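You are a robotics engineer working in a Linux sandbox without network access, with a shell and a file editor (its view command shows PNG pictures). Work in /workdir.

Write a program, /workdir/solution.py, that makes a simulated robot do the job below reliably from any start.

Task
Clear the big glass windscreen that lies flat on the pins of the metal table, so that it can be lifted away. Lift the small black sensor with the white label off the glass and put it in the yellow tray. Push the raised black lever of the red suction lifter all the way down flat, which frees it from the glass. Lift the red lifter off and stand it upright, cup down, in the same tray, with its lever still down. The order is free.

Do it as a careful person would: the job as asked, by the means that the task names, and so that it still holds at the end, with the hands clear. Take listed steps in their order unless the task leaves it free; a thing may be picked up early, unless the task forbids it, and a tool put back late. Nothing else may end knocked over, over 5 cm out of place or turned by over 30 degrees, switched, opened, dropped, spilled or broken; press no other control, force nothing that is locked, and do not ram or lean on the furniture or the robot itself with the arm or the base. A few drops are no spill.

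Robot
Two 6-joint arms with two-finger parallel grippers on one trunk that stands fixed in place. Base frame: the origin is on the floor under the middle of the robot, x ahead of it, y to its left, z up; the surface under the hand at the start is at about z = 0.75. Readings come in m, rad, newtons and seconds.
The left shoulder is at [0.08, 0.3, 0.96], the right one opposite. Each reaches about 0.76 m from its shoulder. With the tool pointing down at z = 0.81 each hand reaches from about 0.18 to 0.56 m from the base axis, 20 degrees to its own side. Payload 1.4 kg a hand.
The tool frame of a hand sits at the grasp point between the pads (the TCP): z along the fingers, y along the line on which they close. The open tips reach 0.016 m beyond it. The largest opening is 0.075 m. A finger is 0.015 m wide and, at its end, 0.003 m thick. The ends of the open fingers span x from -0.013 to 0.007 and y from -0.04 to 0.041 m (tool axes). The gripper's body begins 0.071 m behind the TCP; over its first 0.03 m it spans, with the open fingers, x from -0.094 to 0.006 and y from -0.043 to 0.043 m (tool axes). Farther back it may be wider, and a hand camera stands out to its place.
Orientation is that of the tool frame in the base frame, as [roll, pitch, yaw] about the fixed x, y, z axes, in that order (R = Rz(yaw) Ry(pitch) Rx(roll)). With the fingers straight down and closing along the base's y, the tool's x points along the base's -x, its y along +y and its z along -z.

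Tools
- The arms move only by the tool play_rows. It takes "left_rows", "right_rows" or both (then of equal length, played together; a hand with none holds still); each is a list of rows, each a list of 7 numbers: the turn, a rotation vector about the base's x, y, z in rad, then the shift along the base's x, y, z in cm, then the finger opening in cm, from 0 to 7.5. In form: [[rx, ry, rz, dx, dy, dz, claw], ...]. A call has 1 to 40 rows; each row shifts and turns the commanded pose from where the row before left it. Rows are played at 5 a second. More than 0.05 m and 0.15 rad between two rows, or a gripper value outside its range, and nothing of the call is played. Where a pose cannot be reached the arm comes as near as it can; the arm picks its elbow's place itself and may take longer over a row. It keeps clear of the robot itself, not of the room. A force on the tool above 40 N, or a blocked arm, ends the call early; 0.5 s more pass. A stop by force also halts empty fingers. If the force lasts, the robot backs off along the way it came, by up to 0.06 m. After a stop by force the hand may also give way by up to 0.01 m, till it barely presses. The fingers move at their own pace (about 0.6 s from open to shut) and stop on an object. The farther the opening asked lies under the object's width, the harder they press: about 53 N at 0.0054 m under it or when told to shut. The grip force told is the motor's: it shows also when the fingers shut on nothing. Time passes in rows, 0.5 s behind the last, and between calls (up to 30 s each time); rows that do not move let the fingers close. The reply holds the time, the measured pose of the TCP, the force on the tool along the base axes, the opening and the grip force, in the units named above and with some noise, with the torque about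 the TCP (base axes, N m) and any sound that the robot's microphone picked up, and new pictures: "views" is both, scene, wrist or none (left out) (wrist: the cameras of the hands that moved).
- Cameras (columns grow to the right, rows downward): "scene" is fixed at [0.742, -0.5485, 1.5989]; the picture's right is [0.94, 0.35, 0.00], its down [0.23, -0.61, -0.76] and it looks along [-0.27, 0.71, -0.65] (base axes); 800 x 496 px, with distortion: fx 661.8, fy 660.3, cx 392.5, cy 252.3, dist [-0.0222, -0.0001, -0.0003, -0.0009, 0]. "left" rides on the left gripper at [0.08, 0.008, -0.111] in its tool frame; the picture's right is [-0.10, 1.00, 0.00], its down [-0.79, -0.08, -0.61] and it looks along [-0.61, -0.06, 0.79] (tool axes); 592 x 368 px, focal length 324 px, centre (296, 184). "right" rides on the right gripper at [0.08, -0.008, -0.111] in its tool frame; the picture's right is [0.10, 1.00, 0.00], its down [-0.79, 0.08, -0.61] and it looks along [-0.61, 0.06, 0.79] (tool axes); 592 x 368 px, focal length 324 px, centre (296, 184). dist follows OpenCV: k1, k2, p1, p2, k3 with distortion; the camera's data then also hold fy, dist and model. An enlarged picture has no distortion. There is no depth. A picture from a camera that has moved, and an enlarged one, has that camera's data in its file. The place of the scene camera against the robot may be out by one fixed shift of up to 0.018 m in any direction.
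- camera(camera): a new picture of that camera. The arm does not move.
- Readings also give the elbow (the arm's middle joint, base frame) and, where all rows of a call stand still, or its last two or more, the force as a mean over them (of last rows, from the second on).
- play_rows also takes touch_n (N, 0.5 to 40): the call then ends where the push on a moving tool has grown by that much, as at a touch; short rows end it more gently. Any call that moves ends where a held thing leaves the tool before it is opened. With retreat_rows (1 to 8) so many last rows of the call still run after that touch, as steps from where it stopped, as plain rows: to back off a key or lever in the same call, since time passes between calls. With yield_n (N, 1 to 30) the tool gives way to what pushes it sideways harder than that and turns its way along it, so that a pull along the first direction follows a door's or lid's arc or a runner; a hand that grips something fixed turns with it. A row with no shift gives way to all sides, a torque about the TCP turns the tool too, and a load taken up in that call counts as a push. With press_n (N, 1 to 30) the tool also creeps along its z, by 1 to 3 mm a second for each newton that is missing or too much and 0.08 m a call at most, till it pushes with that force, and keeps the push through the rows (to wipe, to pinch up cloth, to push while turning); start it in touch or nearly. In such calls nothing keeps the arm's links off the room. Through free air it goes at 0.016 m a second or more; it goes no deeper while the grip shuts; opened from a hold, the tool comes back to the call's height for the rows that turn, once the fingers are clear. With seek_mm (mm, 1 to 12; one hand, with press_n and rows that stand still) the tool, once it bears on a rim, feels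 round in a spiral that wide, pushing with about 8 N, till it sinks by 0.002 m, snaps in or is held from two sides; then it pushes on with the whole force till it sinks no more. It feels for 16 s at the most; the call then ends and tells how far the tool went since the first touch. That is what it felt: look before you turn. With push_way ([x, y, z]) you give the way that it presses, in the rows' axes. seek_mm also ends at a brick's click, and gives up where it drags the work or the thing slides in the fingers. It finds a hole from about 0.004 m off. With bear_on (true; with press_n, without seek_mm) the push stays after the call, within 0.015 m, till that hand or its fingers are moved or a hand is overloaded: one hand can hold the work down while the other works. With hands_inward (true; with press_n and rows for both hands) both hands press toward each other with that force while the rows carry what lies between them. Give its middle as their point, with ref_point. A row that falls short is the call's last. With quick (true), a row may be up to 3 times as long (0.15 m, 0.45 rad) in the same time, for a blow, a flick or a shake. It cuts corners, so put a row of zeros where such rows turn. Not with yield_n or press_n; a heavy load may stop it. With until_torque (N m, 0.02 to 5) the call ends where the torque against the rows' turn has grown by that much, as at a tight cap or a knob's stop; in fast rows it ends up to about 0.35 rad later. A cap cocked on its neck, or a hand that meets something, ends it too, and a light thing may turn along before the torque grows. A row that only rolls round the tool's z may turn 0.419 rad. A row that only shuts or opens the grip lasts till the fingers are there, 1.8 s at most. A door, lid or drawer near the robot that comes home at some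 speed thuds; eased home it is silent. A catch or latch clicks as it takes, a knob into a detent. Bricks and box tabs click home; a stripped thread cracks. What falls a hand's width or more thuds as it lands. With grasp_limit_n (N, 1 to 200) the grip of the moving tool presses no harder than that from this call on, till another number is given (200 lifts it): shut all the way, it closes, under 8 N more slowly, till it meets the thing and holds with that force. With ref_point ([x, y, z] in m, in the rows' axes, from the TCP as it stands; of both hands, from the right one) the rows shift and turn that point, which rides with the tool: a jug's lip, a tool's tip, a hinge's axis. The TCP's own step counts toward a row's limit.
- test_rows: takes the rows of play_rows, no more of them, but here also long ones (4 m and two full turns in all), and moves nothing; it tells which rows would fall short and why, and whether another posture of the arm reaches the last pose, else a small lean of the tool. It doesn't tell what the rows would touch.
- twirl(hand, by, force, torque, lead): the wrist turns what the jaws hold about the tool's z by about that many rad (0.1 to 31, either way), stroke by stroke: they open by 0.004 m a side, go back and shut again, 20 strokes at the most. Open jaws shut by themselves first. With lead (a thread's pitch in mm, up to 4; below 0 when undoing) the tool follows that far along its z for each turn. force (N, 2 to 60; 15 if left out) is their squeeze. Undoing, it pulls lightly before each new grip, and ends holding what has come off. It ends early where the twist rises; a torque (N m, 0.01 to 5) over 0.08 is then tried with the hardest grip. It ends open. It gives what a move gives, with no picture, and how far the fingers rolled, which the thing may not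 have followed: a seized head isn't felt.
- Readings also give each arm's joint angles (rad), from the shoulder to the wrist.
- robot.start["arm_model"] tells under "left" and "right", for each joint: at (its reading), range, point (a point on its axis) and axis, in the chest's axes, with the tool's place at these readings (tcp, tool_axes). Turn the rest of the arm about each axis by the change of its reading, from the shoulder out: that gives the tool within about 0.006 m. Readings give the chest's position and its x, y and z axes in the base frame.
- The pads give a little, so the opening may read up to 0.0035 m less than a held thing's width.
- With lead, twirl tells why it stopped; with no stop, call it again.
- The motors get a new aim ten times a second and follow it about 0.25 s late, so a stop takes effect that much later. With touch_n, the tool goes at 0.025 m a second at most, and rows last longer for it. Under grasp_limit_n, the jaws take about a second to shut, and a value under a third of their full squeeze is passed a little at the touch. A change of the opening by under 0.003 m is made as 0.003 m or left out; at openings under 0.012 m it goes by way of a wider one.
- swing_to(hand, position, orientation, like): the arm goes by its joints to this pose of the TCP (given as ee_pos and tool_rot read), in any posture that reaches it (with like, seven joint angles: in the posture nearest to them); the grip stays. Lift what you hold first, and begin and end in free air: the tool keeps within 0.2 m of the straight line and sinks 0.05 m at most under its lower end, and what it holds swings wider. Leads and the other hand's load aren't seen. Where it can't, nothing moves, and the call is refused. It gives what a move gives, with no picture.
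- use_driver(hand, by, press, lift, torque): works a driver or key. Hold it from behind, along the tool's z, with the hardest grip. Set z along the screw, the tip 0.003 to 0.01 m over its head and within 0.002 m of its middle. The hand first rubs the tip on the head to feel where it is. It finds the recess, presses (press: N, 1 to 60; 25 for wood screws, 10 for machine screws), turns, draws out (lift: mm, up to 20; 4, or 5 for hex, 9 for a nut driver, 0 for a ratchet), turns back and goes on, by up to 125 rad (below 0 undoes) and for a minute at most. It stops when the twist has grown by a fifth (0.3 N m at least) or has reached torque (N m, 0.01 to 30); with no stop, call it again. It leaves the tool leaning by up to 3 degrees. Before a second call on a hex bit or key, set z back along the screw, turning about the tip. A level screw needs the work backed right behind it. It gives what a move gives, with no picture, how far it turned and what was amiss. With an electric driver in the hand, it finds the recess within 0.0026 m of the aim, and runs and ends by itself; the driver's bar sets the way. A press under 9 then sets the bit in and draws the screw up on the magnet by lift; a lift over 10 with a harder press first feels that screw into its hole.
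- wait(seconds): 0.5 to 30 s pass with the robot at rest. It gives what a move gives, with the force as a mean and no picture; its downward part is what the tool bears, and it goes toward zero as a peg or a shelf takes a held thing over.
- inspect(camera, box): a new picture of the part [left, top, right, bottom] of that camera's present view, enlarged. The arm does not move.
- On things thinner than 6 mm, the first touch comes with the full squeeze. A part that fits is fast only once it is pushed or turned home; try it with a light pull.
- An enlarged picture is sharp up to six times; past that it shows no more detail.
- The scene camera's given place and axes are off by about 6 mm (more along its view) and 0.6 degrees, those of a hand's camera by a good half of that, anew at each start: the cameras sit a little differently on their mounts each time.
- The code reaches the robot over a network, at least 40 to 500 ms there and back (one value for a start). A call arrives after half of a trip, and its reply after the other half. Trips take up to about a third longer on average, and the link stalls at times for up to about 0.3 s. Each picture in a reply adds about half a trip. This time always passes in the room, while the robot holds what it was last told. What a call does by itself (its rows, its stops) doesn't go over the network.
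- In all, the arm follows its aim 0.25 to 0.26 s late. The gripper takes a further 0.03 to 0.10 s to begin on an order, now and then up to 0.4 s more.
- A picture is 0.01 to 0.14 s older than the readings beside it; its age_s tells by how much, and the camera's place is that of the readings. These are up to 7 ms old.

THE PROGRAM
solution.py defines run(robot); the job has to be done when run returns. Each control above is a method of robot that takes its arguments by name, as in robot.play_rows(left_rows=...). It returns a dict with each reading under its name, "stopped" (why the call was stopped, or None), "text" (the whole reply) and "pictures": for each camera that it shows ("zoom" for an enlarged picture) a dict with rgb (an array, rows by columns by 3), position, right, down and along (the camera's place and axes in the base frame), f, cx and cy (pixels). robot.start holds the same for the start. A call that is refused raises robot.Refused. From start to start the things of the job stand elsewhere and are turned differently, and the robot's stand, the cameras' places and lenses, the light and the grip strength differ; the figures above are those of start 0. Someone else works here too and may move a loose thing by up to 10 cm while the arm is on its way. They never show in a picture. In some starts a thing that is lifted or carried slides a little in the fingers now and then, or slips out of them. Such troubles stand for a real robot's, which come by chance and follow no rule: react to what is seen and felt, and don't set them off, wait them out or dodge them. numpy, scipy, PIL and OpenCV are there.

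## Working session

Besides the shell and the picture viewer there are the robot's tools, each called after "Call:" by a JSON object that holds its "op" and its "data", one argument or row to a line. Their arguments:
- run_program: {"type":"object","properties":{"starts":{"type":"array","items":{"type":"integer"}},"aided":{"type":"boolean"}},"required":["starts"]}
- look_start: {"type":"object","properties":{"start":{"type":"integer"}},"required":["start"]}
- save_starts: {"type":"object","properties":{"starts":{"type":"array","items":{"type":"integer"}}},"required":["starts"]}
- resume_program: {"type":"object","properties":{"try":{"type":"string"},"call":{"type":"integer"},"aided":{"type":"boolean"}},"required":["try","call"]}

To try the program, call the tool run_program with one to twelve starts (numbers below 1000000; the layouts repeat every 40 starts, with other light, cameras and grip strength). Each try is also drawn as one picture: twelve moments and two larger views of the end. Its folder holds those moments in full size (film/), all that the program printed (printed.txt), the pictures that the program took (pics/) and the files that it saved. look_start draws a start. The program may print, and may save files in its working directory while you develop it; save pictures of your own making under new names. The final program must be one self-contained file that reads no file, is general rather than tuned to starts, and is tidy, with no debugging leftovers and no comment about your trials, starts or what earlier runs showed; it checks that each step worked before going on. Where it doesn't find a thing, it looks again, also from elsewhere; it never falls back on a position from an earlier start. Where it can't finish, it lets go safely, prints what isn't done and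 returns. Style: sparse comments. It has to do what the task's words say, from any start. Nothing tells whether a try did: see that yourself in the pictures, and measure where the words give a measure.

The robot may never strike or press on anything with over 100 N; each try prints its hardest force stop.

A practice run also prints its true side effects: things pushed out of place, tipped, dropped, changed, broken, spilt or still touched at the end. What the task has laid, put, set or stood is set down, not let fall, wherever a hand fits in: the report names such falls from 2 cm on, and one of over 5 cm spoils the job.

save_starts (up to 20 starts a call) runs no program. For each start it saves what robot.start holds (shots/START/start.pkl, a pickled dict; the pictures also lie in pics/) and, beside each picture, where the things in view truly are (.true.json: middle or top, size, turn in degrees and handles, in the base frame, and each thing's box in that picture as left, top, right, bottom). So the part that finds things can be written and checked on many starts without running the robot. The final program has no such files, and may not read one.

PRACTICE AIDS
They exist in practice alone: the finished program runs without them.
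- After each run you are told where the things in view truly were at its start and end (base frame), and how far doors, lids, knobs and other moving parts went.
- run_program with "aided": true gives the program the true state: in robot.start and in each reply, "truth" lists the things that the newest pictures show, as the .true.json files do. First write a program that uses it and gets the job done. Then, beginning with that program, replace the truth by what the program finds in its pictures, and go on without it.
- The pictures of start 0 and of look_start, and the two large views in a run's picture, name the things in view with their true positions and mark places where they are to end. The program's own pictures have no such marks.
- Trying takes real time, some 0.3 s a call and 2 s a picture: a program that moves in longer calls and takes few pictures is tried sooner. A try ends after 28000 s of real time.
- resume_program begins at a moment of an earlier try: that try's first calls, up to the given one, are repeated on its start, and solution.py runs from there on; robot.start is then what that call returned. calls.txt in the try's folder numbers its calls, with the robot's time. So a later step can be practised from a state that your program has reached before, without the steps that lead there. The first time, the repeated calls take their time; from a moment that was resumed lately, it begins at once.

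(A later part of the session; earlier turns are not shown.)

```bash
cd /workdir && cat dev/src/6_plans.py dev/src/5_arm.py
```

```text
# ---------------------------------------------------------------- plans

TIP, PINCH, BAR_GRIP = np.array([-0.002, 0, 0.015]), np.array([-0.002, 0, 0.009]), np.array([-0.003, 0, -0.002])
BAR_CLAW, LIFTER_WEIGHT, LEVER_PRESS = 0.048, 3.0, 0.056
LEVER_ARC, GRASP_LEANS = np.array([52, 42, 30, 15, 0]) * DEG, np.arange(0, 71, 5) * DEG
CUP_CORNERS, SENSOR_CORNER = np.transpose(grid((-0.026, 0.026), (-0.006, 0.006))), np.array([0.063, 0.038])
SENSOR_TIPS, TRAY_PULL = np.array([-16, 0, 12, 22, 32]) * DEG, 0.03
LEVERS = np.array([0.5, 0.5, 0.3, 0.2, 0.2, 0.1])
CARGO = dict(sensor=SENSOR_SPHERES, lifter=LIFTER_SPHERES)

Plan = namedtuple('Plan', 'cost arm stages hold claw', defaults=[np.inf, None, None, None, None])


def cheapest(plans):
    return min([Plan(), *plans], key=lambda plan: plan.cost)


def strain(value, least, ample):
    """0 for an ample value, 1 for the least that will do, prohibitive below that."""
    return np.where(value < least, np.inf, (np.maximum(ample - value, 0) / (ample - least)) ** 2)


def bearing(origin, target):
    way = position(target) - position(origin)
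    return np.arctan2(way[..., Y], way[..., X])


def sensor_reach(azimuth):
    """From the sensor's middle to its edge."""
    return 1 / np.maximum(np.abs(np.cos(azimuth)) / SENSOR_HALF[X], np.abs(np.sin(azimuth)) / SENSOR_HALF[Y])


def tipped(hold, half, angle):
    """Tips a thing over a bottom edge, so that the hand that holds it leans less by the angle."""
    edge = turn(Z, heading(hold @ turn(Y, -np.pi / 2))) @ shift(x=np.copysign(half, angle))
    return edge @ turn(Y, angle) @ inverse(edge)


class Planner:
    """Finds tool poses and ways that are in reach and clear. A hold is the tool's pose in a thing's frame."""

    def __init__(self, belief, arms):
        self.belief, self.arms = belief, arms
        self.lever = LEVER_RAISED
        self.random = np.random.default_rng(0)

    def obstacles(self, ignore=()):
        belief, ignore = self.belief, [*ignore, *(arm.held for arm in self.arms)]
        if 'station' not in belief.anchor:
            return [block(np.eye(4), (0.2, 2), (-2, 2), (0, 1.0))]
        blocks = fixture_blocks(belief.station())
        for name, shape in dict(tray=tray_blocks, sensor=sensor_blocks, lifter=lifter_blocks).items():
            if name in belief.anchor and name not in ignore:
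                blocks += shape(belief.pose(name))
        if 'lifter' not in ignore and 'lever' not in ignore:
            blocks += lever_blocks(belief.pose('lifter'), self.lever)
        return blocks

    def clearance(self, arm, q, claw, cargo=None, ignore=(), shun=(), working=False):
        """The arm's least gap. At work, the fingertips and the cargo (name, hold) may come closer than the rest."""
        frames = self.belief.frames(arm.side, q, arm.load)
        spheres = hand_spheres(claw, self.belief.camera(arm.side))
        foremost = spheres[:, Z] > -0.025
        ends, body = spheres_at(frames[-1], spheres[foremost]), spheres_at(frames[-1], spheres[~foremost])
        if cargo:
            ends = np.concatenate([ends, spheres_at(raised(frames[-1], 0.007 * working) @ inverse(cargo[1]),
                                                    CARGO[cargo[0]])], -2)
        links = np.concatenate([spheres_at(frames[k], spheres) for k, spheres in LINK_SPHERES.items()], -2)
        room = self.obstacles([*ignore, cargo and cargo[0]]) + list(shun)
        other = next(arm_blocks(forward(idle.base, PARKED[idle.side])) for idle in self.arms if idle is not arm)
        robot = other + trunk_blocks() + [post(arm.base, 0, 0, 0.055, (-0.12, 0.05))]
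        return np.min([gap(room + robot, ends) * (3 if working else 1), gap(room + robot, body),
                       gap(room + other, links)], 0)

    def choose(self, arm, stages, cost, claw, elbow=0.3, **options):
        """The cheapest of the candidates, and its number; stages[k][i] is the k-th tool pose of candidate i."""
        stages, usable = np.array(stages), np.flatnonzero(np.isfinite(cost))
        q = arm.solve(stages[:, usable])
        cost = cost[usable] + strain(slack(q).min(0), 0.03, 0.25) + strain(q[..., 2].min(0), elbow, elbow + 0.5)
        order, best, number = np.argsort(cost), Plan(), None
        for first in range(0, min(len(order), 1200), 40):
            batch = order[first:first + 40]
            if cost[batch[0]] >= best.cost:
                break
            gaps = self.clearance(arm, q[:, batch], claw, working=True, **options).min(0)
            total = cost[batch] + strain(gaps, 0.008, 0.025)
            if total.min() < best.cost:
                number = usable[batch[total.argmin()]]
                best = Plan(total.min(), arm, stages[:, number], claw=claw)
        return best, number

    # ------------------------------------------------------------ ways and views

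    def upright(self, arm, q):
        if arm.held != 'lifter':
            return np.full(q.shape[:-1], True)
        return tilt(arm.tool(q) @ inverse(arm.hold)) < 28 * DEG

    def route(self, arm, goal, margin):
        """Joint angles that lead to the goal: the shortest clear chain through random raised poses."""
        ends, n = np.array([arm.goal, goal]), 150
        end_gaps = self.clearance(arm, ends, *arm.state())

        def clear(q):
            away = np.linalg.norm(position(arm.tool(q))[:, None] - position(arm.tool(ends)), axis=-1)
            needed = np.minimum(margin, (end_gaps - 0.003 + 0.2 * away).min(1))
            elbow = np.minimum(ELBOW_UNDER_WAY, (ends[:, 2] - 0.01 + 0.3 * np.abs(q[:, None] - ends).max(-1)).min(1))
            return (self.clearance(arm, q, *arm.state()) > needed) & (q[:, 2] > elbow) & self.upright(arm, q)

        T = arm.tool(ends[0] + np.clip(self.random.uniform(-0.5, 1.5, (n, 1)), 0, 1) * (ends[1] - ends[0]))
        inward = (position(arm.base) - position(T)) * [1, 1, 0] * self.random.uniform(0, 0.6, (n, 1))
        offset = inward + self.random.uniform([-0.07, -0.07, 0], [0.07, 0.07, 0.4], (n, 3))
        vias = arm.solve(shift(*(offset * self.random.random((n, 1))).T) @ T)
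        nods = self.random.uniform([-0.2, -0.6, -0.1, -0.2, -0.2, -0.3], [0.2, -0.2, 0.5, 0.2, 0.2, 0.3], (n // 3, 6))
        vias = np.vstack([vias[vias[:, 2] > 0], np.resize(ends, nods.shape) + nods * self.random.random((n // 3, 1))])
        vias = np.clip(vias, JOINT_LOW + 0.05, JOINT_HIGH - 0.05)
        nodes = np.vstack([ends, vias[clear(vias)]])
        crowding = 0.05 + 4 * np.maximum(0, margin + 0.03 - self.clearance(arm, nodes, *arm.state()))
        lengths = np.linalg.norm((nodes[:, None] - nodes) * LEVERS, axis=-1) + crowding + crowding[:, None]
        checked = set()
        for _ in range(200):
            onward, chain = dijkstra(lengths, indices=1, return_predecessors=True)[1], [0]
            while onward[chain[-1]] >= 0:
                chain.append(onward[chain[-1]])
            if chain[-1] != 1:
                break
            legs = {(i, j): np.linspace(nodes[i], nodes[j], 3 + int(np.abs(nodes[i] - nodes[j]).sum() / 0.08))
                    for i, j in zip(chain, chain[1:])}
            blocked = {leg: q[~free] for leg, q in legs.items() if leg not in checked and not (free := clear(q)).all()}
            checked.update(legs)
            if not blocked:
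                return np.vstack(list(legs.values()))
            for (i, j), q in blocked.items():
                lengths += 0.05 * (passing(nodes * LEVERS, q[len(q) // 2] * LEVERS) < 0.04)
                lengths[i, j] = lengths[j, i] = np.inf
        if margin > 0.015:
            return self.route(arm, goal, 0.7 * margin)
        raise Setback(f'the {arm.side} arm finds no clear way')

    def showing(self, arm, q, marks):
        """The share of the marks that the hand's camera shows, clear of the picture's rim, fingers and cargo."""
        free = cv2.distanceTransform(np.pad(arm.unhidden()[1:-1, 1:-1], 1).astype(np.uint8), cv2.DIST_L2, 3)
        camera = arm.tool(q) @ self.belief.camera(arm.side)
        return arm.lens.sample(np.minimum(free / 20, 1), apply(inverse(camera), marks)).mean(1)

    def viewpoint(self, arm, marks, name, near, margin, tried=()):
        """Joint angles, not far from `near`, at which the hand's camera has a close and steep view of the marks."""
        spread = np.array([0.3, 0.45, 0.55, 0.7, 0.5, 0.9])
        q = near + self.random.normal(size=(20000, 6)) * spread * self.random.uniform(0.3, 1.5, (20000, 1))
        q = q[(slack(q) > 0.08) & (q[:, 2] > ELBOW_UNDER_WAY + 0.2 * bool(arm.held))]
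        q = np.vstack([arm.goal, q[self.upright(arm, q)]])
        eyes = position(arm.tool(q) @ self.belief.camera(arm.side))
        distance = np.linalg.norm(eyes - marks.mean(0), axis=1)
        steepness = (eyes[:, Z] - marks[:, Z].mean()) / distance
        cost = (3 * strain(self.showing(arm, q, marks), 0.3, 1) + strain(steepness, 0.35, 0.8)
                + 4 * distance + 0.2 * np.linalg.norm((q - near) / spread, axis=1))
        for eye in tried:
            cost += 2 * (np.linalg.norm(eyes - eye, axis=1) < 0.08)
        best = np.argsort(cost)[:600]
        openings = [arm.state()] if arm.held else [(0, None), (OPEN, None)]
        best = best[np.min([self.clearance(arm, q[best], *state) for state in openings], 0) > margin][:60]
        rays = marks + np.linspace(0.05, 0.95, 40)[:, None, None, None] * (eyes[best, None] - marks)
        hidden = (distances(self.obstacles([name]), rays) < 0.004).any(0).mean(1)
        cost = cost[best] + 4 * hidden
        if not np.isfinite(cost).any():
            raise NoView(f'the {arm.side} arm finds no view of the {name}')
        return q[best[cost.argmin()]]

    # ------------------------------------------------------------ the tray

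    def tray_overhung(self):
        return apply(self.belief.pose('tray'), TRAY.marks)[:, X].min() < SHELF_EDGE - 0.03

    def tray_pull(self, arm):
        """A fingertip inside the far wall. Stages: over the tray, in it, drawn out, back from the wall, over it."""
        tray = self.belief.pose('tray')
        quarter = round(-heading(tray) / (np.pi / 2))
        wall = tray @ turn(Z, quarter * np.pi / 2) @ shift(x=TRAY_HALF[quarter % 2] - TRAY_WALL - 0.003, z=0.018)
        swerve, lean, roll = grid(np.arange(-30, 31, 10) * DEG, np.arange(10, 41, 5) * DEG, (-np.pi / 2, np.pi / 2))
        points = [(-0.02, 0.05), (-0.02, 0), (TRAY_PULL, 0), (TRAY_PULL - 0.015, 0), (TRAY_PULL - 0.015, 0.05)]
        stages = [wall @ placed(pointing(swerve, lean, roll), (x, 0, z), TIP) for x, z in points]
        return self.choose(arm, stages, np.abs(swerve) + np.abs(lean - 20 * DEG), 0, ignore=['tray'])[0]

    # ------------------------------------------------------------ the sensor

    def sensor_grasps(self, arm, S):
        return [self.sensor_grasp(arm, S, faces, leans)
                for faces in ((0, 2), (1, 3)) for leans in np.split(GRASP_LEANS, 3)]

    def sensor_grasp(self, arm, S, faces=range(4), leans=GRASP_LEANS):
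        """Stages: before the sensor, round it, lifted."""
        face, skew, lean, inset = grid(faces, np.array([-20, -13, -6, 0, 6, 13, 20]) * DEG, leans, (0, 0.005, 0.01))
        length, width = SENSOR_HALF[face % 2], SENSOR_HALF[1 - face % 2]
        facing = turn(Z, face * np.pi / 2)
        hold = placed(pointing(0, lean), np.c_[-inset, 0 * lean, 0.0105 + 0.004 * np.sin(lean)], PINCH)
        G = S @ facing @ turn(Z, skew) @ hold
        cost = (strain(length - inset - width * np.tan(np.abs(skew)), 0.007, 0.023)
                + strain(-np.abs(skew), -25 * DEG, 0) + 2 * strain(-lean, -72 * DEG, -30 * DEG))
        plan, i = self.choose(arm, [raised(G, 0.03) @ shift(z=-0.02), G, raised(G, 0.04)], cost, OPEN)
        return plan if i is None else plan._replace(hold=facing[i] @ hold[i])

    def drag_ends(self, arm, S):
        """Nearer places on the glass as (cost, length of the way, pose), the best first."""
        belief = self.belief
        swerve, length = grid(np.array([-30, -15, 0, 15, 30]) * DEG, (0.04, 0.07, 0.1, 0.13, 0.16))
        way = bearing(S, arm.base) + swerve
        paths = position(S) + np.linspace(0.6, 1, 4)[:, None, None] * (length * [np.cos(way), np.sin(way), 0 * way]).T
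        free = apply(inverse(belief.station()), paths[-1])[:, X] > GLASS_EDGE + 0.045
        if belief.support('lifter') == 'glass':
            free &= np.linalg.norm((paths - position(belief.pose('lifter')))[..., :2], axis=-1).min(0) > 0.115
        ends = []
        for k in np.flatnonzero(free):
            E = belief.resting(SENSOR, 'glass', *paths[-1, k, :2], heading(S))
            ends.append((min(self.sensor_grasp(arm, E).cost, 7) + 3 * length[k] + abs(swerve[k]), length[k], E))
        return sorted(ends, key=lambda end: end[0])

    def sensor_drag(self, arm, S):
        """Draws a far sensor into reach, with a finger hooked over its far edge or else laid flat on its top."""
        outward, ends = bearing(arm.base, S) + np.array([-22, -14, -7, 0, 7, 14, 22]) * DEG, self.drag_ends(arm, S)

        azimuth, lean, roll, over = grid(outward, np.r_[48:68:4, 67:77:1.5] * DEG,
                                         np.array([-95, -88, -80, -70, 70, 80, 88, 95]) * DEG, (0.008, 0.011))
        touch = sensor_reach(azimuth - heading(S)) + over, 0.002 - over * np.tan(80 * DEG - lean)
        leans = lean + 6 * DEG, lean, np.minimum(lean, 68 * DEG), np.minimum(lean, 62 * DEG)
        cost = strain(-lean, -80 * DEG, -50 * DEG) + strain(over, 0.005, 0.011)
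        plans = [self.stroke(arm, S, E, 0, azimuth, leans, roll, touch, cost + later) for later, _, E in ends[:4]]

        azimuth, lean, roll, inside = grid(outward, np.array([76, 78, 80, 82, 84, 86]) * DEG, np.array([-88, 88]) * DEG,
                                           np.arange(0.009, 0.037, 0.002))
        touch = inside - sensor_reach(azimuth - heading(S)), 0.005 + 0 * lean
        leans = lean + 3 * DEG, lean, np.minimum(lean, 82 * DEG), np.minimum(lean, 80 * DEG)
        cost = 3 + 2 * strain(inside, 0.008, 0.03) + strain(-np.abs(lean - 78 * DEG), -9 * DEG, 0)
        for later, _, E in [end for end in ends if end[1] < 0.08][:4]:
            plans += [self.stroke(arm, S, E, claw, azimuth, leans, roll, touch, cost + min(later, ends[0][0] + 1))
                      for claw in (0.026, 0.04)]
        return cheapest(plans)

    def stroke(self, arm, S, E, claw, azimuth, leans, roll, touch, cost):
        """The lower fingertip touches at (out, up) from the top's middle. Stages: over it, on it, half way, there."""
        offset = np.c_[touch[0] * np.cos(azimuth), touch[0] * np.sin(azimuth), touch[1]]
        tip = TIP - np.outer(np.sign(roll), (0, claw / 2, 0))
        stages = [placed(pointing(azimuth, lean, roll), position(P @ shift(z=SENSOR_HEIGHT)) + offset, tip)
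                  for P, lean in zip([raised(S, 0.025), *line(S, E, 3)], leans)]
        shun = [post(self.belief.pose('lifter'), 0, 0, 0.075, (0, 0.115))] * (self.belief.support('lifter') == 'glass')
        return self.choose(arm, stages, cost, claw, ELBOW_AT_WORK - 0.02, ignore=['sensor'], shun=shun)[0]

    def sensor_spots(self, arm, hold, cup_costs):
        """The sensor goes down clear of the walls and then into a corner, leaving the cup one of CUP_CORNERS."""
        tray = self.belief.pose('tray') @ shift(z=TRAY_FLOOR)
        sx, sy, gx, gy, quarter, askew, tip = grid(
            (-1, 1), (-1, 1), (0.002, 0.006, 0.011, 0.016), (0.003, 0.01, 0.016, 0.023, 0.035),
            np.arange(4) * np.pi / 2, np.array([-25, -12, 0, 12, 25]) * DEG, SENSOR_TIPS)
        turned = turn(Z, quarter + askew)
        reach = TRAY_HALF - TRAY_WALL - np.abs(turned[:, :2, :2]) @ SENSOR_HALF
        S = shift(sx * (reach[:, X] - gx), sy * (reach[:, Y] - gy)) @ turned
        cups = CUP_CORNERS
        if self.belief.support('lifter') == 'tray':
            cups = position(inverse(tray) @ self.belief.pose('lifter'))[None, :2]
        room = distances(sensor_blocks(np.eye(4)), apply(inverse(S), np.c_[cups, np.zeros(len(cups))])) - CUP_RADIUS
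        cost = (cup_costs + 3 * strain(room, 0.003, 0.02)).min(1) + strain(-np.abs(tip), -35 * DEG, 0)
        under_shelf = position(tray @ S)[:, X] < SHELF_EDGE + 0.04
        aside = -np.c_[sx, sy] * np.maximum(np.where(under_shelf, 0.035, 0.012)[:, None] - np.c_[gx, gy], 0)
        return self.setting(arm, 'sensor', hold, tray @ S, tip, cost, aside @ tray[:3, :2].T)

    def tray_middle(self, arm):
        yaw, tip = grid(np.arange(0, 360, 10) * DEG, SENSOR_TIPS)
        S = self.belief.pose('tray') @ shift(z=TRAY_FLOOR) @ turn(Z, yaw)
        return self.setting(arm, 'sensor', arm.hold, S, tip, strain(-np.abs(tip), -35 * DEG, 0))

    def table_spots(self, arm):
        """Sets the cargo down on the free table, if possible where the other arm reaches it too."""
        other = next(idle for idle in self.arms if idle is not arm)
        most, room = (30 * DEG, 0.06) if arm.held == 'sensor' else (16 * DEG, 0.09)
        x, y, yaw, tip = grid(np.arange(0.23, 0.55, 0.03), np.arange(-0.32, 0.33, 0.04), np.arange(0, 360, 20) * DEG,
                              (0, most / 2, most))
        S = shift(x, y, TABLE_TOP) @ turn(Z, yaw)
        across = position(inverse(self.belief.station()) @ S)[:, X]
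        cost = (strain(across - TABLE_EDGE, room, room + 0.04) + strain(GLASS_EDGE - across, room, room + 0.04)
                + strain(-tip, -1.2 * most, 0)
                + 5 * np.maximum(0, np.linalg.norm(position(S) - position(other.base), axis=1) - 0.4))
        if 'tray' in self.belief.anchor:
            tray = block(self.belief.pose('tray'), *np.outer(TRAY_HALF, (-1, 1)), (-1, 1))
            cost += strain(distances([tray], position(S)), room, room + 0.04)
        return self.setting(arm, arm.held, arm.hold, S, tip, cost)

    def setting(self, arm, name, hold, rests, tip, cost, aside=np.zeros(3)):
        """Stages: over the place, just above it, set down, drawn back."""
        if name == 'sensor':
            across = np.abs(hold[:2, Y])
            half, claw, elbow = SENSOR_HALF @ across[::-1], 2 * SENSOR_HALF @ across + 0.011, 0.3
        else:
            half, claw, elbow = CUP_RADIUS, BAR_CLAW, 0.55
        T = rests @ tipped(hold, half, tip)
        if name == 'sensor':
            middle = shift(z=SENSOR_HEIGHT / 2)
            T = shift(*(position(rests @ middle) - position(T @ middle)).T[:2]) @ T
        T = T @ hold
        low, clear = shift(*aside.T) @ raised(T, 0.012), raised(T, 0.05) if name == 'sensor' else T @ shift(z=-0.045)
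        return self.choose(arm, [raised(low, 0.043), low, T, clear], cost, claw, elbow, cargo=(name, hold))[0]

    # ------------------------------------------------------------ the lifter

    def lever_push(self, arm):
        """Stages: over the lever, along its arc, drawn back."""
        swerve, lean, roll = grid(np.arange(-64, 65, 8) * DEG, np.arange(41, 70, 4) * DEG,
                                  np.array([-90, -70, 70, 90]) * DEG)
        arc = position(shift(z=PIVOT_HEIGHT) @ turn(Y, LEVER_ARC) @ shift(-LEVER_PRESS, 0, 0.003))
        points = [(-0.032, 0, 0.108), *arc, (-0.08, 0, 0.09)]
        stages = [self.belief.pose('lifter') @ placed(pointing(swerve, lean, roll), point, TIP) for point in points]
        cost = strain(-np.abs(swerve), -65 * DEG, -10 * DEG) + strain(-np.abs(lean - 53 * DEG), -20 * DEG, 0)
        return self.choose(arm, stages, cost, 0, ignore=['lever'])[0]

    def bar_grasps(self, arm, ignore=()):
        """One for each lean and roll. Stages: before the bar, round it, lifted."""
        (skew, along), plans = grid(np.arange(-54, 55, 6) * DEG, (-0.016, -0.008, 0, 0.008, 0.016)), []
        for lean, roll in zip(*grid(np.array([0, 15, 30, 40, 48, 55, 62, 70]) * DEG, (-np.pi / 2, np.pi / 2))):
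            hold = placed(pointing(0, lean, roll) @ turn(Y, skew), position(shift(0, along, BAR_HEIGHT)), BAR_GRIP)
            G = self.belief.pose('lifter') @ hold
            cost = 2 * strain(-np.abs(skew), -55 * DEG, 0) + strain(-np.abs(along), -0.02, 0)
            plan, i = self.choose(arm, [G @ shift(z=-0.05), G, raised(G, 0.045)], cost, BAR_CLAW, 0.5, ignore=ignore)
            plans += [] if i is None else [plan._replace(hold=hold[i])]
        return plans

    def cup_places(self):
        """Places in the tray, and the room that the cup has round it there."""
        belief = self.belief
        places = np.transpose(grid(np.arange(-11, 12) * 0.003, np.arange(-4, 5) * 0.003))
        room = (TRAY_HALF - TRAY_WALL - np.abs(places)).min(1)
        middles = apply(belief.pose('tray'), np.c_[places, 0 * room + TRAY_FLOOR])
        return places, np.minimum(room, distances(sensor_blocks(belief.pose('sensor')), middles)) - CUP_RADIUS

    def lifter_spots(self, arm, hold, corner=None):
        """Beside the sensor if that is in the tray already, else at one of CUP_CORNERS."""
        sensor_follows = corner is None and self.belief.support('sensor') != 'tray'
        if corner is None and not sensor_follows:
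            places, room = self.cup_places()
        else:
            places = CUP_CORNERS if sensor_follows else corner[None]
            room = (TRAY_HALF - TRAY_WALL - np.abs(places)).min(1) - CUP_RADIUS
        k, yaw, tip = grid(np.argsort(-room)[:24], np.arange(0, 360, 8) * DEG, np.array([0, 8, 16]) * DEG)
        cost = 4 * strain(room[k], 0.003, 0.017) + 1.5 * strain(-tip, -18 * DEG, 0)
        rests = shift(*places[k].T, TRAY_FLOOR) @ turn(Z, yaw)
        if sensor_follows:
            lever_end = position(rests @ shift(x=-LEVER_LENGTH))[:, :2]
            cost += 2 * strain(np.linalg.norm(lever_end + np.sign(places[k]) * SENSOR_CORNER, axis=1), 0.03, 0.07)
        return self.setting(arm, 'lifter', hold, self.belief.pose('tray') @ rests, tip, cost)


# ---------------------------------------------------------------- one soft arm

STIFFNESS = np.array([80, 80, 80, 12, 10, 10.0])
FRICTION = np.array([0.22, 0.6, 0.35, 0.38, 0.2, 0.28]) * DEG
OPEN = 0.075
ELBOW_TIPS_OVER, ELBOW_AT_WORK, ELBOW_UNDER_WAY = 0.09, 0.22, 0.4
PARKED = dict(left=np.array([0.9, -0.5, 1.9, 0.45, 0, 0]), right=np.array([-0.9, -0.5, 1.9, 0.45, 0, 0]))


class Arm:
    def __init__(self, robot, side, belief):
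        self.robot, self.side, self.belief = robot, side, belief
        self.base = belief.base[side]
        self.note(robot.start)
        self.goal, self.aim = self.q.copy(), self.q.copy()
        self.way, self.trim = np.zeros(6), np.zeros(6)
        self.claw, self.load = OPEN, 0.0
        self.held, self.hold = None, np.eye(4)
        self.lens = View(robot.start['pictures'][side], None)

    def state(self):
        """The opening of the fingers, and their cargo."""
        return (self.width, (self.held, self.hold)) if self.held else (self.claw, None)

    def emptied(self):
        return bool(self.held) and self.width < 0.012

    def unhidden(self):
        """The part of the camera's picture that the fingers and their cargo leave free."""
        parts = [finger(sign, self.state()[0])[:, :3] for sign in (-1, 1)]
        if self.held:
            parts += [apply(inverse(self.hold), part) for part in BODIES[self.held]]
        return ~self.lens.cover(parts, inverse(self.belief.camera(self.side)))

    def note(self, reply):
        self.q = joint_angles(reply, self.side)
        self.width = reply[self.side + '_gripper_width']

    def tool(self, q=None):
        return self.belief.frames(self.side, self.q if q is None else q, self.load)[-1]

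    def solve(self, T):
        return self.belief.readings(self.side, T, self.load)

    def reach(self, T):
        q = self.solve(T)
        if slack(q).min() < 0:
            raise Setback(f'the {self.side} arm cannot reach that')
        return bent(q, ELBOW_AT_WORK)

    def aims(self, path, force=(0, 0, 0)):
        """Commands that make up for the load and for the force that the fingers are to exert."""
        frames = forward(self.base, path)
        torque = -self.load * leverage(frames, (0, 0, 0))
        for k, (F, axis) in enumerate(zip(frames, JOINT_AXES)):
            torque[:, k] += (np.cross(F[:, :3, axis], position(frames[-1]) - position(F)) * force).sum(-1)
        return path + torque / STIFFNESS + self.trim

    def swing(self, aim):
        T = forward(self.base, aim)[-1]
        reply = self.robot.swing_to(hand=self.side, position=position(T).tolist(),
                                    orientation=Rotation.from_matrix(T[:3, :3]).as_euler('xyz').tolist(),
                                    like=as_read(aim, self.side).tolist())
        self.aim = aim
        return reply

    def anchor(self, aim):
        """Rows are steps from the commanded pose; this pins that pose down."""
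        with suppress(self.robot.Refused):
            self.note(self.swing(aim))

    def check(self, reply):
        """After a stop the arm holds its place, or draws back if its elbow is all but straight."""
        self.note(reply)
        trouble = reply['stopped'] or self.q[2] < ELBOW_TIPS_OVER and 'it is overstretched'
        if trouble:
            self.goal = bent(self.q, ELBOW_UNDER_WAY) - [0, 0.04 * (self.q[2] < ELBOW_UNDER_WAY), 0, 0, 0, 0]
            self.aim = self.aims(self.goal[None])[0] if self.load and not self.emptied() else self.goal.copy()
            self.anchor(self.aim)
            raise Setback(f'the {self.side} arm had to stop ({trouble})')

    def play(self, aims, rest):
        aims = np.vstack([self.aim, aims])
        T = forward(self.base, aims)[-1]
        parts = 1 + np.maximum(np.linalg.norm(np.diff(position(T), axis=0), axis=1) // 0.045,
                               np.abs(np.diff(aims, axis=0)).sum(1) // 0.145).astype(int)
        aims = np.vstack([aims[:1]] + [np.linspace(a, b, n + 1)[1:] for a, b, n in zip(aims, aims[1:], parts)])
        T = forward(self.base, np.vstack([aims] + [aims[-1]] * rest))[-1]
        rows = np.c_[untwist(T[1:] @ inverse(T[:-1]))[:, :3], 100 * np.diff(position(T), axis=0),
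                     np.full(len(T) - 1, 100 * self.claw)]
        for batch in np.array_split(rows, 1 + (len(rows) - 1) // 40):
            self.check(self.robot.play_rows(**{self.side + '_rows': batch.tolist()}))
        self.aim = aims[-1]

    def hop(self, aims):
        """Rows take the sag of a loaded wrist for a blockage and then let it sink; short swings do not."""
        for aim in aims[::-2][::-1]:
            try:
                self.check(self.swing(aim))
            except self.robot.Refused:
                self.play(aim[None], 0)
        self.check(self.robot.wait(seconds=0.6))

    def send(self, aims, rest=1):
        aims = bent(np.clip(aims, JOINT_LOW - 0.03, JOINT_HIGH + 0.03), ELBOW_AT_WORK)
        if self.load:
            self.hop(aims)
        else:
            self.play(aims, rest)
        if self.emptied():
            raise Setback(f'the {self.held} slipped out of the fingers')

    def follow(self, path, pace=0.035, force=(0, 0, 0), rest=1):
        """Runs smoothly through joint readings, at about `pace` metres a row."""
        path = np.vstack([self.goal, path])
        steps = np.linalg.norm(np.diff(position(forward(self.base, path)[-1]), axis=0), axis=1)
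        along = np.r_[0, np.cumsum(np.maximum(steps, 0.3 * np.abs(np.diff(path, axis=0)).max(1)) + 1e-9)]
        speed = np.ones(int(along[-1] / pace) + 3)
        speed[0], speed[-2:] = 0.5, (0.6, 0.25)
        marks = np.r_[0, np.cumsum(speed)] * along[-1] / speed.sum()
        path = np.stack([np.interp(marks, along, joint) for joint in path.T], 1)
        ways = []
        for step in np.diff(path, axis=0):
            self.way = np.clip(self.way + step / 0.002, -1, 1)
            ways.append(self.way)
        self.goal = path[-1]
        self.send(self.aims(path[1:], force) + FRICTION * ways, rest)

    def miss(self):
        return position(self.tool()) - position(self.tool(self.goal))

    def settle(self, within=0.002, tries=4):
        for _ in range(tries):
            if np.linalg.norm(self.miss()) < within:
                break
            error = self.goal - self.q
            error -= error[2] * BENDING * (self.goal[2] < ELBOW_UNDER_WAY)
            way = np.where(np.abs(error) > 0.0015, np.sign(error), self.way)
            self.trim = np.clip(self.trim + np.where(way * self.way > 0, 0.9, 0.3) * error, -0.07, 0.07)
            self.way = way
            self.send(np.linspace(self.aim, self.aims(self.goal[None])[0] + FRICTION * way, 4)[1:])

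    def slide(self, *poses, pace=0.012, force=(0, 0, 0)):
        """Moves the tool straight from pose to pose."""
        lines = [line(A, B)[1:] for A, B in zip([self.tool(self.goal), *poses], poses)]
        self.follow(self.reach(np.vstack(lines)), pace, force)

    def grip(self, claw):
        self.claw = claw
        self.send(self.aim[None], rest=3)

    def forget_cargo(self):
        self.held, self.hold, self.load = None, np.eye(4), 0.0
```

```bash
cd /workdir && cat dev/src/1_geometry.py dev/src/2_vision.py
```

```text
"""Clears the windscreen: the sensor and the released suction lifter go into the yellow tray."""
from collections import Counter, namedtuple
from contextlib import suppress

import cv2
import numpy as np
from scipy.ndimage import binary_fill_holes
from scipy.optimize import least_squares
from scipy.sparse.csgraph import dijkstra
from scipy.spatial.transform import Rotation

DEG = np.pi / 180
X, Y, Z = 0, 1, 2


class Setback(Exception):
    """A step did not work out."""


class NoView(Setback):
    """The hand's camera cannot be brought to see a thing."""


# ---------------------------------------------------------------- poses (4 x 4, with any leading axes)

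def turn(axis, angle):
    T = np.zeros(np.shape(angle) + (4, 4))
    i, j = (axis + 1) % 3, (axis + 2) % 3
    T[..., axis, axis] = T[..., 3, 3] = 1
    T[..., i, i] = T[..., j, j] = np.cos(angle)
    T[..., j, i] = np.sin(angle)
    T[..., i, j] = -np.sin(angle)
    return T


def shift(x=0.0, y=0.0, z=0.0):
    p = np.stack(np.broadcast_arrays(x, y, z), -1)
    T = np.tile(np.eye(4), p.shape[:-1] + (1, 1))
    T[..., :3, 3] = p
    return T


def position(T):
    return T[..., :3, 3]


def heading(T):
    return np.arctan2(T[..., 1, 0], T[..., 0, 0])


def tilt(T):
    return np.arccos(np.clip(T[..., 2, 2], -1, 1))


def inverse(T):
    return np.linalg.inv(T)


def apply(T, points):
    return points @ np.swapaxes(T[..., :3, :3], -1, -2) + T[..., None, :3, 3]


def placed(T, point, local=(0, 0, 0)):
    """T's orientation, with its point `local` at `point`."""
    offset = np.asarray(point) - (position(T) + np.einsum('...ij,...j->...i', T[..., :3, :3], local))
    return shift(*np.moveaxis(offset, -1, 0)) @ T


def twist(v):
    """The pose for [rotation vector, shift]."""
    T = shift(*np.moveaxis(v[..., 3:], -1, 0))
    T[..., :3, :3] = Rotation.from_rotvec(v[..., :3]).as_matrix()
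    return T


def untwist(T):
    return np.concatenate([Rotation.from_matrix(T[..., :3, :3]).as_rotvec(), position(T)], -1)


def pointing(azimuth, lean, roll=0.0):
    """Fingers leaning from straight down toward `azimuth`."""
    return turn(Z, azimuth) @ turn(Y, np.pi - lean) @ turn(Z, roll)


def raised(T, height):
    return shift(z=height) @ T


def line(A, B, n=12):
    s = np.linspace(0, 1, n)[:, None]
    turned = A @ twist(s * untwist(inverse(A) @ B) * [1, 1, 1, 0, 0, 0])
    return placed(turned, position(A) + s * (position(B) - position(A)))


def passing(nodes, point):
    """How closely the straight way between any two nodes passes a point."""
    ways, onward = nodes - nodes[:, None], point - nodes[:, None]
    share = np.clip((onward * ways).sum(-1) / ((ways ** 2).sum(-1) + 1e-9), 0, 1)
    return np.linalg.norm(share[..., None] * ways - onward, axis=-1)


def grid(*axes):
    return [a.ravel() for a in np.meshgrid(*axes, indexing='ij')]


# ---------------------------------------------------------------- kinematics

UPPER_ARM, FOREARM, WRIST, STRAIGHTEST = 0.264, 0.25224, 0.0738, 0.16
READ_AT_ZERO = np.array([0, 0, 0, 0.2402, -0.2402, np.pi / 2, 0])
JOINT_AXES = (Z, Y, Y, Y, X, Z)
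JOINT_PLACES = (shift(), shift(x=0.02), shift(z=UPPER_ARM), shift(z=FOREARM), shift(z=WRIST), shift())
TOOL = shift(0.0441, 0, 0.1667)
JOINT_LOW = np.array([-2.4, -1.4, 0.06, -1.22, -1.4, -1.87])
JOINT_HIGH = np.array([2.4, 1.95, 2.76, 1.7, 1.4, 1.87])
BENDING = np.array([0, -0.49, 1, -0.51, 0, 0])


def forward(base, q):
    """The frames of the six joints and of the tool."""
    frames = [base]
    for k, (axis, place) in enumerate(zip(JOINT_AXES, JOINT_PLACES)):
        frames.append(frames[-1] @ place @ turn(axis, q[..., k]))
    return frames[1:] + [frames[-1] @ TOOL]


def backward(base, T):
    """Joint angles for a tool pose. The arm stretches toward a pose just too far; beyond, they are out of range."""
    W = inverse(base) @ T @ inverse(TOOL)
    swing = np.arctan2(W[..., 1, 3], W[..., 0, 3])
    M = turn(Z, -swing) @ W
    pitch = np.arctan2(M[..., 0, 2], M[..., 2, 2]) % (2 * np.pi)
    out, up = M[..., 0, 3] - 0.02 - WRIST * np.sin(pitch), M[..., 2, 3] - WRIST * np.cos(pitch)
    bend = (out ** 2 + up ** 2 - UPPER_ARM ** 2 - FOREARM ** 2) / (2 * UPPER_ARM * FOREARM)
    elbow = np.where(bend > 1.02, -9, np.arccos(np.clip(bend, -1, np.cos(STRAIGHTEST))))
    shoulder = np.arctan2(out, up) - np.arctan2(FOREARM * np.sin(elbow), UPPER_ARM + FOREARM * np.cos(elbow))
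    yaw = -np.arcsin(np.clip(M[..., 1, 2], -1, 1))
    roll = np.arctan2(M[..., 1, 0], M[..., 1, 1])
    return np.stack([swing, shoulder, elbow, pitch - shoulder - elbow, yaw, roll], -1)


def leverage(frames, local):
    """Joint torques for one newton that hangs from a point of the tool."""
    point = position(frames[-1] @ shift(*local))
    return np.stack([-np.cross(F[..., :3, axis], point - position(F))[..., 2]
                     for F, axis in zip(frames, JOINT_AXES)], -1)


def slack(q):
    return np.minimum(q - JOINT_LOW, JOINT_HIGH - q).min(-1)


def bent(q, least):
    """Shortens an arm whose elbow is straighter than that."""
    return q + np.maximum(least - q[..., 2:3], 0) * BENDING


def joint_angles(reply, side):
    q, sign = np.array(reply[side + '_joint angles']), 1 if side == 'right' else -1
    return ((q - READ_AT_ZERO) * [sign, 1, 1, 1, 1, sign, sign])[[0, 1, 3, 4, 5, 6]]


def as_read(q, side):
    sign = 1 if side == 'right' else -1
    return np.insert(q, 2, 0) * [sign, 1, 1, 1, 1, sign, sign] + READ_AT_ZERO


def arm_base(start, side):
    points = np.array(start['arm_model'][side]['point']) + start['chest position']
    return shift(points[0, X], points[0, Y], points[1, Z])


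# ---------------------------------------------------------------- the things' shapes (origin: middle of the foot)

TABLE_TOP, TRAY_FLOOR = 0.75, 0.004
TRAY_HALF, TRAY_HEIGHT, TRAY_WALL = np.array([0.1, 0.08]), 0.035, 0.004
SENSOR_HALF, SENSOR_HEIGHT, LABEL_Y, DOT_Y = np.array([0.023, 0.028]), 0.022, 0.0105, -0.013
CUP_RADIUS, BAR_HEIGHT, BAR_RADIUS, BAR_HALF = 0.059, 0.0858, 0.0107, 0.0565
PIVOT_HEIGHT, LEVER_LENGTH, LEVER_RAISED = 0.0354, 0.072, 52 * DEG
LIFTER_SEAT, GLASS_SLOPE, GLASS_CURVE, GLASS_EDGE, TABLE_EDGE = 0.9568, 0.1, 0.13, -0.09, -0.435


def ring(radius, z, n=32):
    a = np.arange(n) * 2 * np.pi / n
    return np.c_[radius * np.cos(a), radius * np.sin(a), np.full(n, z)]


def corners(middle, half):
    return np.transpose(grid(*[(-1, 1)] * 3)) * half + middle


LIFTER_RED = [np.vstack([ring(0.058, 0.0035), ring(0.0546, 0.013), ring(0.0346, 0.0198), ring(0.012, 0.026)]),
              np.vstack([ring(BAR_RADIUS, y, 20) for y in (-BAR_HALF, BAR_HALF)])[:, [0, 2, 1]] + [0, 0, BAR_HEIGHT],
              *(corners([0, y, 0.05], [0.0079, 0.0055, 0.036]) for y in (-0.0488, 0.0488))]
LEVER = corners([-LEVER_LENGTH / 2, 0, 0], [LEVER_LENGTH / 2, 0.013, 0.003])
BODIES = dict(lifter=[*LIFTER_RED, np.vstack([ring(CUP_RADIUS + 0.002, z) for z in (0, 0.005)]),
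                      LEVER * [1.15, 1.2, 2.5] + [0.007, 0, PIVOT_HEIGHT]],
              sensor=[corners([0, 0, SENSOR_HEIGHT / 2], [*SENSOR_HALF, SENSOR_HEIGHT / 2])])
TRAY_YELLOW = [np.vstack([ring(0.009, 0, 16) + c
                          for c in corners([0, 0, TRAY_HEIGHT / 2], [*TRAY_HALF - 0.009, TRAY_HEIGHT / 2])])]


def glass_height(y):
    """Along the glass, from where the lifter first stood."""
    y = np.maximum(y, -GLASS_SLOPE / GLASS_CURVE / 2)
    return LIFTER_SEAT - GLASS_SLOPE * y - GLASS_CURVE * y ** 2


def sensor_face(x, y):
    """Brightness of the sensor's top: a white label with two words of print, a blue dot, black round them."""
    def patch(middle, half):
        return np.clip(0.5 + np.minimum(half[X] - np.abs(x - middle), half[Y] - np.abs(y - LABEL_Y)) / 0.001, 0, 1)

    dot = np.clip(0.5 + (0.007 - np.hypot(x, y - DOT_Y)) / 0.001, 0, 1)
    words = patch(-0.0075, (0.007, 0.0038)) + patch(0.0087, (0.0057, 0.0038))
    return patch(0, (0.0174, 0.0112)) - 0.4 * words + 0.32 * dot


# ---------------------------------------------------------------- pictures

CLIPPED = 243

# quality: how well a pose explains the picture; extent: whether enough of the thing shows to rule out other poses
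Fit = namedtuple('Fit', 'quality extent pose left jacobian', defaults=[-1, 1, None, None, None])


def blur(image, sigma):
    return cv2.GaussianBlur(image.astype(np.float32), (0, 0), sigma)


def given_pose(picture):
    T = shift(*picture['position'])
    T[:3, :3] = Rotation.from_matrix(np.array([picture['right'], picture['down'], picture['along']]).T).as_matrix()
    return T


class View:
    """A picture, and its camera's pose as a function of the filter's state. Points are in camera axes."""

    def __init__(self, picture, pose, free=True):
        self.rgb, self.pose, self.f = np.asarray(picture['rgb']), pose, float(picture['f'])
        self.free = np.broadcast_to(free, self.rgb.shape[:2])
        self.K = np.diag([self.f, picture.get('fy', self.f), 1])
        self.K[:2, 2] = picture['cx'] - 0.5, picture['cy'] - 0.5
        self.dist = np.array(picture.get('dist', np.zeros(5)), float)

    def flat(self, points):
        return self.f * points[..., :2] / np.maximum(points[..., 2:], 0.01)

    def unbent(self, pixels):
        return self.f * cv2.undistortPoints(pixels.reshape(-1, 1, 2).astype(float), self.K, self.dist).reshape(-1, 2)

    def pixels(self, points):
        x, y = np.moveaxis(np.clip(self.flat(points) / self.f, -1.5, 1.5), -1, 0)
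        k1, k2, p1, p2, k3 = self.dist
        r = x * x + y * y
        gain = 1 + r * (k1 + r * (k2 + r * k3)) + 2 * (p1 * y + p2 * x)
        return np.stack([x * gain + p2 * r, y * gain + p1 * r], -1) * np.diag(self.K)[:2] + self.K[:2, 2]

    def sample(self, image, points):
        return cv2.remap(image, self.pixels(points).astype(np.float32), None, cv2.INTER_LINEAR)

    def cover(self, parts, T):
        image = np.zeros(self.rgb.shape[:2], np.uint8)
        for part in parts:
            cv2.fillConvexPoly(image, cv2.convexHull(self.pixels(apply(T, part)).round().astype(np.int32)), 1)
        return image > 0


def edge_points(mask):
    fine = cv2.resize(blur(mask, 0.7), None, fx=3, fy=3) > 0.5
    contours = [c[:, 0] for c in cv2.findContours(fine.astype(np.uint8), cv2.RETR_LIST, cv2.CHAIN_APPROX_NONE)[0]]
    points = np.vstack([c for c in contours if len(c) > 60] + [np.zeros((0, 2))]) / 3 - 1 / 3
    return points[((points > 1) & (points < np.array(mask.shape[::-1]) - 2)).all(1)]


def outside(view, parts, T, points):
    """How far picture points lie outside the outline of convex parts."""
    distances = []
    for part in parts:
        flat = view.flat(apply(T, part))
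        hull = flat[cv2.convexHull(flat.astype(np.float32), returnPoints=False).ravel()]
        normals = (np.roll(hull, -1, 0) - hull)[:, ::-1] * [1, -1]
        normals /= np.linalg.norm(normals, axis=1, keepdims=True) + 1e-12
        distances.append((points @ normals.T - (hull * normals).sum(1)).max(1))
    return np.min(distances, 0)


def fit_pose(residual, T, prior, scales):
    """Refines the pose T in camera axes. Returns it with the residuals and their Jacobian there."""
    for scale in scales:
        result = least_squares(lambda v: np.r_[residual(T @ twist(v), scale), prior(T @ twist(v))], np.zeros(6),
                               x_scale=[0.03] * 3 + [0.002] * 3, max_nfev=15, xtol=1e-4, ftol=1e-4,
                               jac=lambda v: slopes(lambda P: np.r_[residual(P, scale), prior(P)], T, v))
        T = T @ twist(result.x)
    return T, residual(T, scales[-1]), slopes(lambda P: residual(P, scales[-1]), T, np.zeros(6))


def slopes(function, T, v):
    steps = np.diag([2e-3] * 3 + [1e-4] * 3)
    here = function(T @ twist(v))
    return np.stack([(function(P) - here) / step for P, step in zip(T @ twist(v + steps), np.diag(steps))], 1)


class Coloured:
    """A thing known by the outline of its coloured parts."""
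    cell, yaws, two_way, lookalikes, grazing_error = 0.004, np.arange(0, 180, 10) * DEG, True, [np.eye(4)], 0

    def evidence(self, view):
        may_hide = (view.rgb.max(2) < 70) | LIFTER.mask(view)
        return np.where(self.mask(view), 1, np.where(may_hide, 0, -0.6)).astype(np.float32)

    def match(self, plans, x, y):
        return sum(cv2.filter2D(plan, -1, kernel.astype(np.float32) / np.abs(kernel).sum())
                   for plan, kernel in zip(plans, self.kernels(x, y))) / len(plans)

    def fit(self, view, T, prior):
        near = view.cover(self.parts, T)
        _, labels = cv2.connectedComponents(self.mask(view, near).astype(np.uint8))
        mask = self.whole(np.isin(labels, labels[near & (labels > 0)]))
        points = edge_points(mask)
        columns, rows = points.round().astype(int).T
        points = points[blur(view.free, 2)[rows, columns] > 0.95]
        length = len(points) / 3
        if length < 40:
            return Fit()
        points = view.unbent(points[::1 + len(points) // 300])
        grain = max(1.0, 0.0006 * view.f / T[2, 3])

        def residual(P, scale):
            d = outside(view, self.parts, P, points) / (scale * grain)
            return np.sign(d) * np.sqrt(np.log1p(d * d)) * np.sqrt(40 / len(d))

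        T, left, jacobian = fit_pose(residual, T, prior, (25, 8, 3, 1))
        d = outside(view, self.parts, T, points) / grain
        covered = view.cover(self.parts, T) & view.free
        filled = mask[covered].sum() / max(1, (covered & (self.evidence(view) != 0)).sum())
        outline = np.mean(np.abs(d) < 1.5) * length / (self.girth * view.f / T[2, 3])
        quality = min(filled / 0.7, 1) * (1 - 2 * np.mean(d > 3)) * min(1, 2 * np.mean(np.abs(d) < 1.5))
        return Fit(quality, min(outline / 0.6, 1), T, left, jacobian)


class Lifter(Coloured):
    name, parts, girth, layers, radius = 'lifter', LIFTER_RED, 0.55, (0.012, BAR_HEIGHT), 0.085
    marks = np.vstack([ring(0.055, 0.01, 10), [(0, y, BAR_HEIGHT) for y in (-BAR_HALF, -0.02, 0.02, BAR_HALF)]])

    def mask(self, view, near=None):
        r, g, b = np.moveaxis(blur(view.rgb, 0.7), -1, 0)
        excess = r - np.maximum(g, b)
        core = (excess > 0.42 * r) & (r > 50) | (r > CLIPPED) & (excess > np.maximum(45, 0.7 * (g - b)))
        if near is None or not (core & near).any():
            return core
        if np.median(r[core & near]) > CLIPPED:
            return (r > 200) & (r - b > 0.3 * np.median((r - b)[core & near])) & (g - b < 90)
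        return (excess > 0.5 * np.median(excess[core & near])) & (excess > 0.3 * r)

    def whole(self, mask):
        return mask

    def kernels(self, x, y):
        r, along = np.hypot(x, y), np.abs(y) < BAR_HALF
        return [(r < 0.055) - 1.0 * ((r > 0.066) & (r < 0.084)),
                along * ((np.abs(x) < 0.01) - 0.4 * ((np.abs(x) > 0.016) & (np.abs(x) < 0.032)))]


class Tray(Coloured):
    name, parts, girth, layers, radius = 'tray', TRAY_YELLOW, 0.65, (0.008, TRAY_HEIGHT), 0.16
    lookalikes = [np.eye(4), turn(Z, np.pi / 2)]
    marks = np.array([(x, y, TRAY_HEIGHT) for x in (-0.1, -0.03, 0.03, 0.1) for y in (-0.08, 0, 0.08)
                      if y or abs(x) == 0.1])

    def mask(self, view, near=None):
        r, g, b = np.moveaxis(blur(view.rgb, 0.7), -1, 0)
        core = (b < 0.5 * g) & (g > 0.55 * r) & (g < 0.98 * r) & (r > 40) | (np.minimum(r, g) > CLIPPED) & (b < 0.7 * g)
        if near is None or not (core & near).any():
            return core
        if np.median(r[core & near]) > CLIPPED:
            return (r > 200) & (g > 0.7 * r) & (g - b > 0.35 * np.median((g - b)[core & near]))
        return core & (b < min(0.5, np.median((b / np.maximum(g, 1))[core & near]) + 0.25) * g)

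    def whole(self, mask):
        return binary_fill_holes(mask)

    def kernels(self, x, y):
        beyond = np.maximum(np.abs(x) - TRAY_HALF[0], np.abs(y) - TRAY_HALF[1])
        return [(beyond < 0) - 0.3 * ((beyond > 0.02) & (beyond < 0.04))] * 2


class Sensor:
    """Known by the pattern on its top."""
    name, layers, radius = 'sensor', (SENSOR_HEIGHT,), 0.036
    cell, yaws, two_way, grazing_error = 0.002, np.arange(0, 360, 12) * DEG, False, 0.006
    marks, lookalikes = ring(0.027, SENSOR_HEIGHT, 8), [np.eye(4), shift(y=2 * LABEL_Y) @ turn(Z, np.pi)]

    def evidence(self, view):
        return blur(view.rgb[..., 2], 0.6)

    def match(self, plans, x, y):
        face = blur(sensor_face(x, y), 0.7)
        top = ((np.abs(x) < SENSOR_HALF[0]) & (np.abs(y) < SENSOR_HALF[1])).astype(np.float32)
        top /= top.sum()
        face = top * (face - (top * face).sum()) / np.sqrt((top * face ** 2).sum() - (top * face).sum() ** 2)
        spread = cv2.filter2D(plans[0] ** 2, -1, top) - cv2.filter2D(plans[0], -1, top) ** 2
        return cv2.filter2D(plans[0], -1, face) / np.sqrt(np.maximum(spread, 0) + 50)

    def fit(self, view, T, prior):
        x, y = np.meshgrid(np.arange(-27, 28) * 0.001, np.arange(-32, 33) * 0.001)
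        points, pixel = np.dstack([x, y, np.full_like(x, SENSOR_HEIGHT)]), 1000 * T[2, 3] / view.f
        face, top = blur(sensor_face(x, y), 0.7 * pixel), (np.abs(x) < 0.0205) & (np.abs(y) < 0.0255)
        image, free = blur(view.rgb.mean(2), max(0.5, 0.4 / pixel)), blur(view.free, 2)
        weight = 10 / np.sqrt(top.sum()) * min(3, 2 / pixel)

        def detail(values, sigma):
            """Without the slow changes that glare makes, and scaled to unit variance."""
            fine, coarse = (blur(values * shown, s) / (blur(shown, s) + 1e-6) for s in (sigma, sigma + 6))
            values = (fine - coarse)[shown].astype(float)
            return (values - values.mean()) / (values.std() + 1e-3)

        def residual(P, sigma):
            return weight * (detail(view.sample(image, apply(P, points)), sigma) - expected)

        for sigma in (3, 1.2):
            shown = top & (view.sample(free, apply(T, points)) > 0.95)
            if shown.sum() < 0.5 * top.sum():
                return Fit()
            expected = detail(face, sigma)
            T, left, jacobian = fit_pose(residual, T, prior, [sigma])
        likeness = 1 - np.mean((left / weight) ** 2) / 2
        rgb, from_dot = view.sample(view.rgb, apply(T, points)).astype(float), np.hypot(x, y - DOT_Y)
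        blueness = rgb @ [-0.5, -0.5, 1] / (np.percentile(rgb[..., 2], 90) + 1)
        dot = blueness[from_dot < 0.005].mean() - blueness[(from_dot > 0.009) & (from_dot < 0.011)].mean()
        return Fit(min((likeness - 0.75) / 0.22, dot / 0.08), min(1, 1.2 * shown.sum() / top.sum()), T, left, jacobian)


LIFTER, TRAY, SENSOR = Lifter(), Tray(), Sensor()


def search(thing, view, camera, ground, count=3):
    """The likeliest places (x, y, yaw) of a thing; ground(x, y) is its support's height, or nan where it can't be."""
    x, y = np.meshgrid(np.arange(0.05, 1.05, thing.cell), np.arange(-0.9, 0.7, thing.cell))
    z = ground(x, y)
    rows, columns = np.isfinite(z).any(1), np.isfinite(z).any(0)
    x, y, z = (a[rows][:, columns] for a in (x, y, z))
    evidence, possible = thing.evidence(view), np.isfinite(z)
    z = np.where(possible, z, np.nanmean(z))
    layers = [apply(inverse(camera), np.dstack([x, y, z + height])) for height in thing.layers]
    plans = [view.sample(evidence, layer) for layer in layers]
    shown = blur(view.sample(view.free.astype(np.float32), layers[0]), thing.radius / thing.cell / 3)
    n = int(thing.radius / thing.cell)
    u, v = np.meshgrid(*[np.arange(-n, n + 1) * thing.cell] * 2)
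    scores = np.array([thing.match(plans, u * np.cos(a) + v * np.sin(a), v * np.cos(a) - u * np.sin(a))
                       for a in thing.yaws])
    best, places = np.where(possible, scores.max(0) * np.sqrt(shown), -1), []
    while len(places) < count and best.max() > (0.8 * places[0][0] if places else 0.1):
        i = np.unravel_index(best.argmax(), best.shape)
        places.append((best[i], x[i], y[i], thing.yaws[scores[:, i[0], i[1]].argmax()]))
        best[np.hypot(x - x[i], y - y[i]) < thing.radius / 2] = -1
    return [place[1:] for place in places]


def lever_angle(view, T, believed):
    """The angle at which the lever explains the dark patch on the red lifter at T clearly better than as believed."""
    red = view.cover(LIFTER_RED, T)
    darkness = np.where(LIFTER.mask(view, red), -1, 1) * (red & view.free)
    angles = np.r_[believed, np.linspace(0, LEVER_RAISED, 9)]
    scores = [darkness[view.cover([LEVER], T @ shift(z=PIVOT_HEIGHT) @ turn(Y, a))].sum() for a in angles]
    scores[0] += 0.25 * LEVER_LENGTH * 0.026 * (view.f / T[Z, 3]) ** 2
    return angles[np.argmax(scores)]


def fingertips(rgb, side):
    """The pixels of the two open fingertips, from the best match of their outline."""
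    outline = np.array([[-33, 38], [-17, 18], [-3.2, 0.6], [0, 0], [2.8, 0.8], [6.6, 18], [4.5, 48]])
    light = np.log(blur(rgb.mean(2), 0.8) + 12)
    gx, gy = cv2.Sobel(light, -1, 1, 0) / 8, cv2.Sobel(light, -1, 0, 1) / 8
    roll, tips = turn(Z, -0.1 if side == 'left' else 0.1)[:2, :2], []
    for mirror, column in ((1, 175), (-1, 347)):
        points, score = (outline * [mirror, 1]) @ roll.T, 0
            length = np.linalg.norm(b - a)
            across = np.tanh(mirror * (gx * (b - a)[1] - gy * (b - a)[0]) / length / 0.1).astype(np.float32)
            for u, v in np.linspace(a, b, 20):
                window = cv2.getRectSubPix(across, (70, 70), (column + 34.5 + u, 149.5 + v))
                score = score + np.clip(length, 7, 20) * window
        score = cv2.resize(score, None, fx=5, fy=5, interpolation=cv2.INTER_CUBIC)
        v, u = np.unravel_index(score.argmax(), score.shape)
        tips.append([column + (u - 2) / 5, 115 + (v - 2) / 5])
    return np.array(tips)
```

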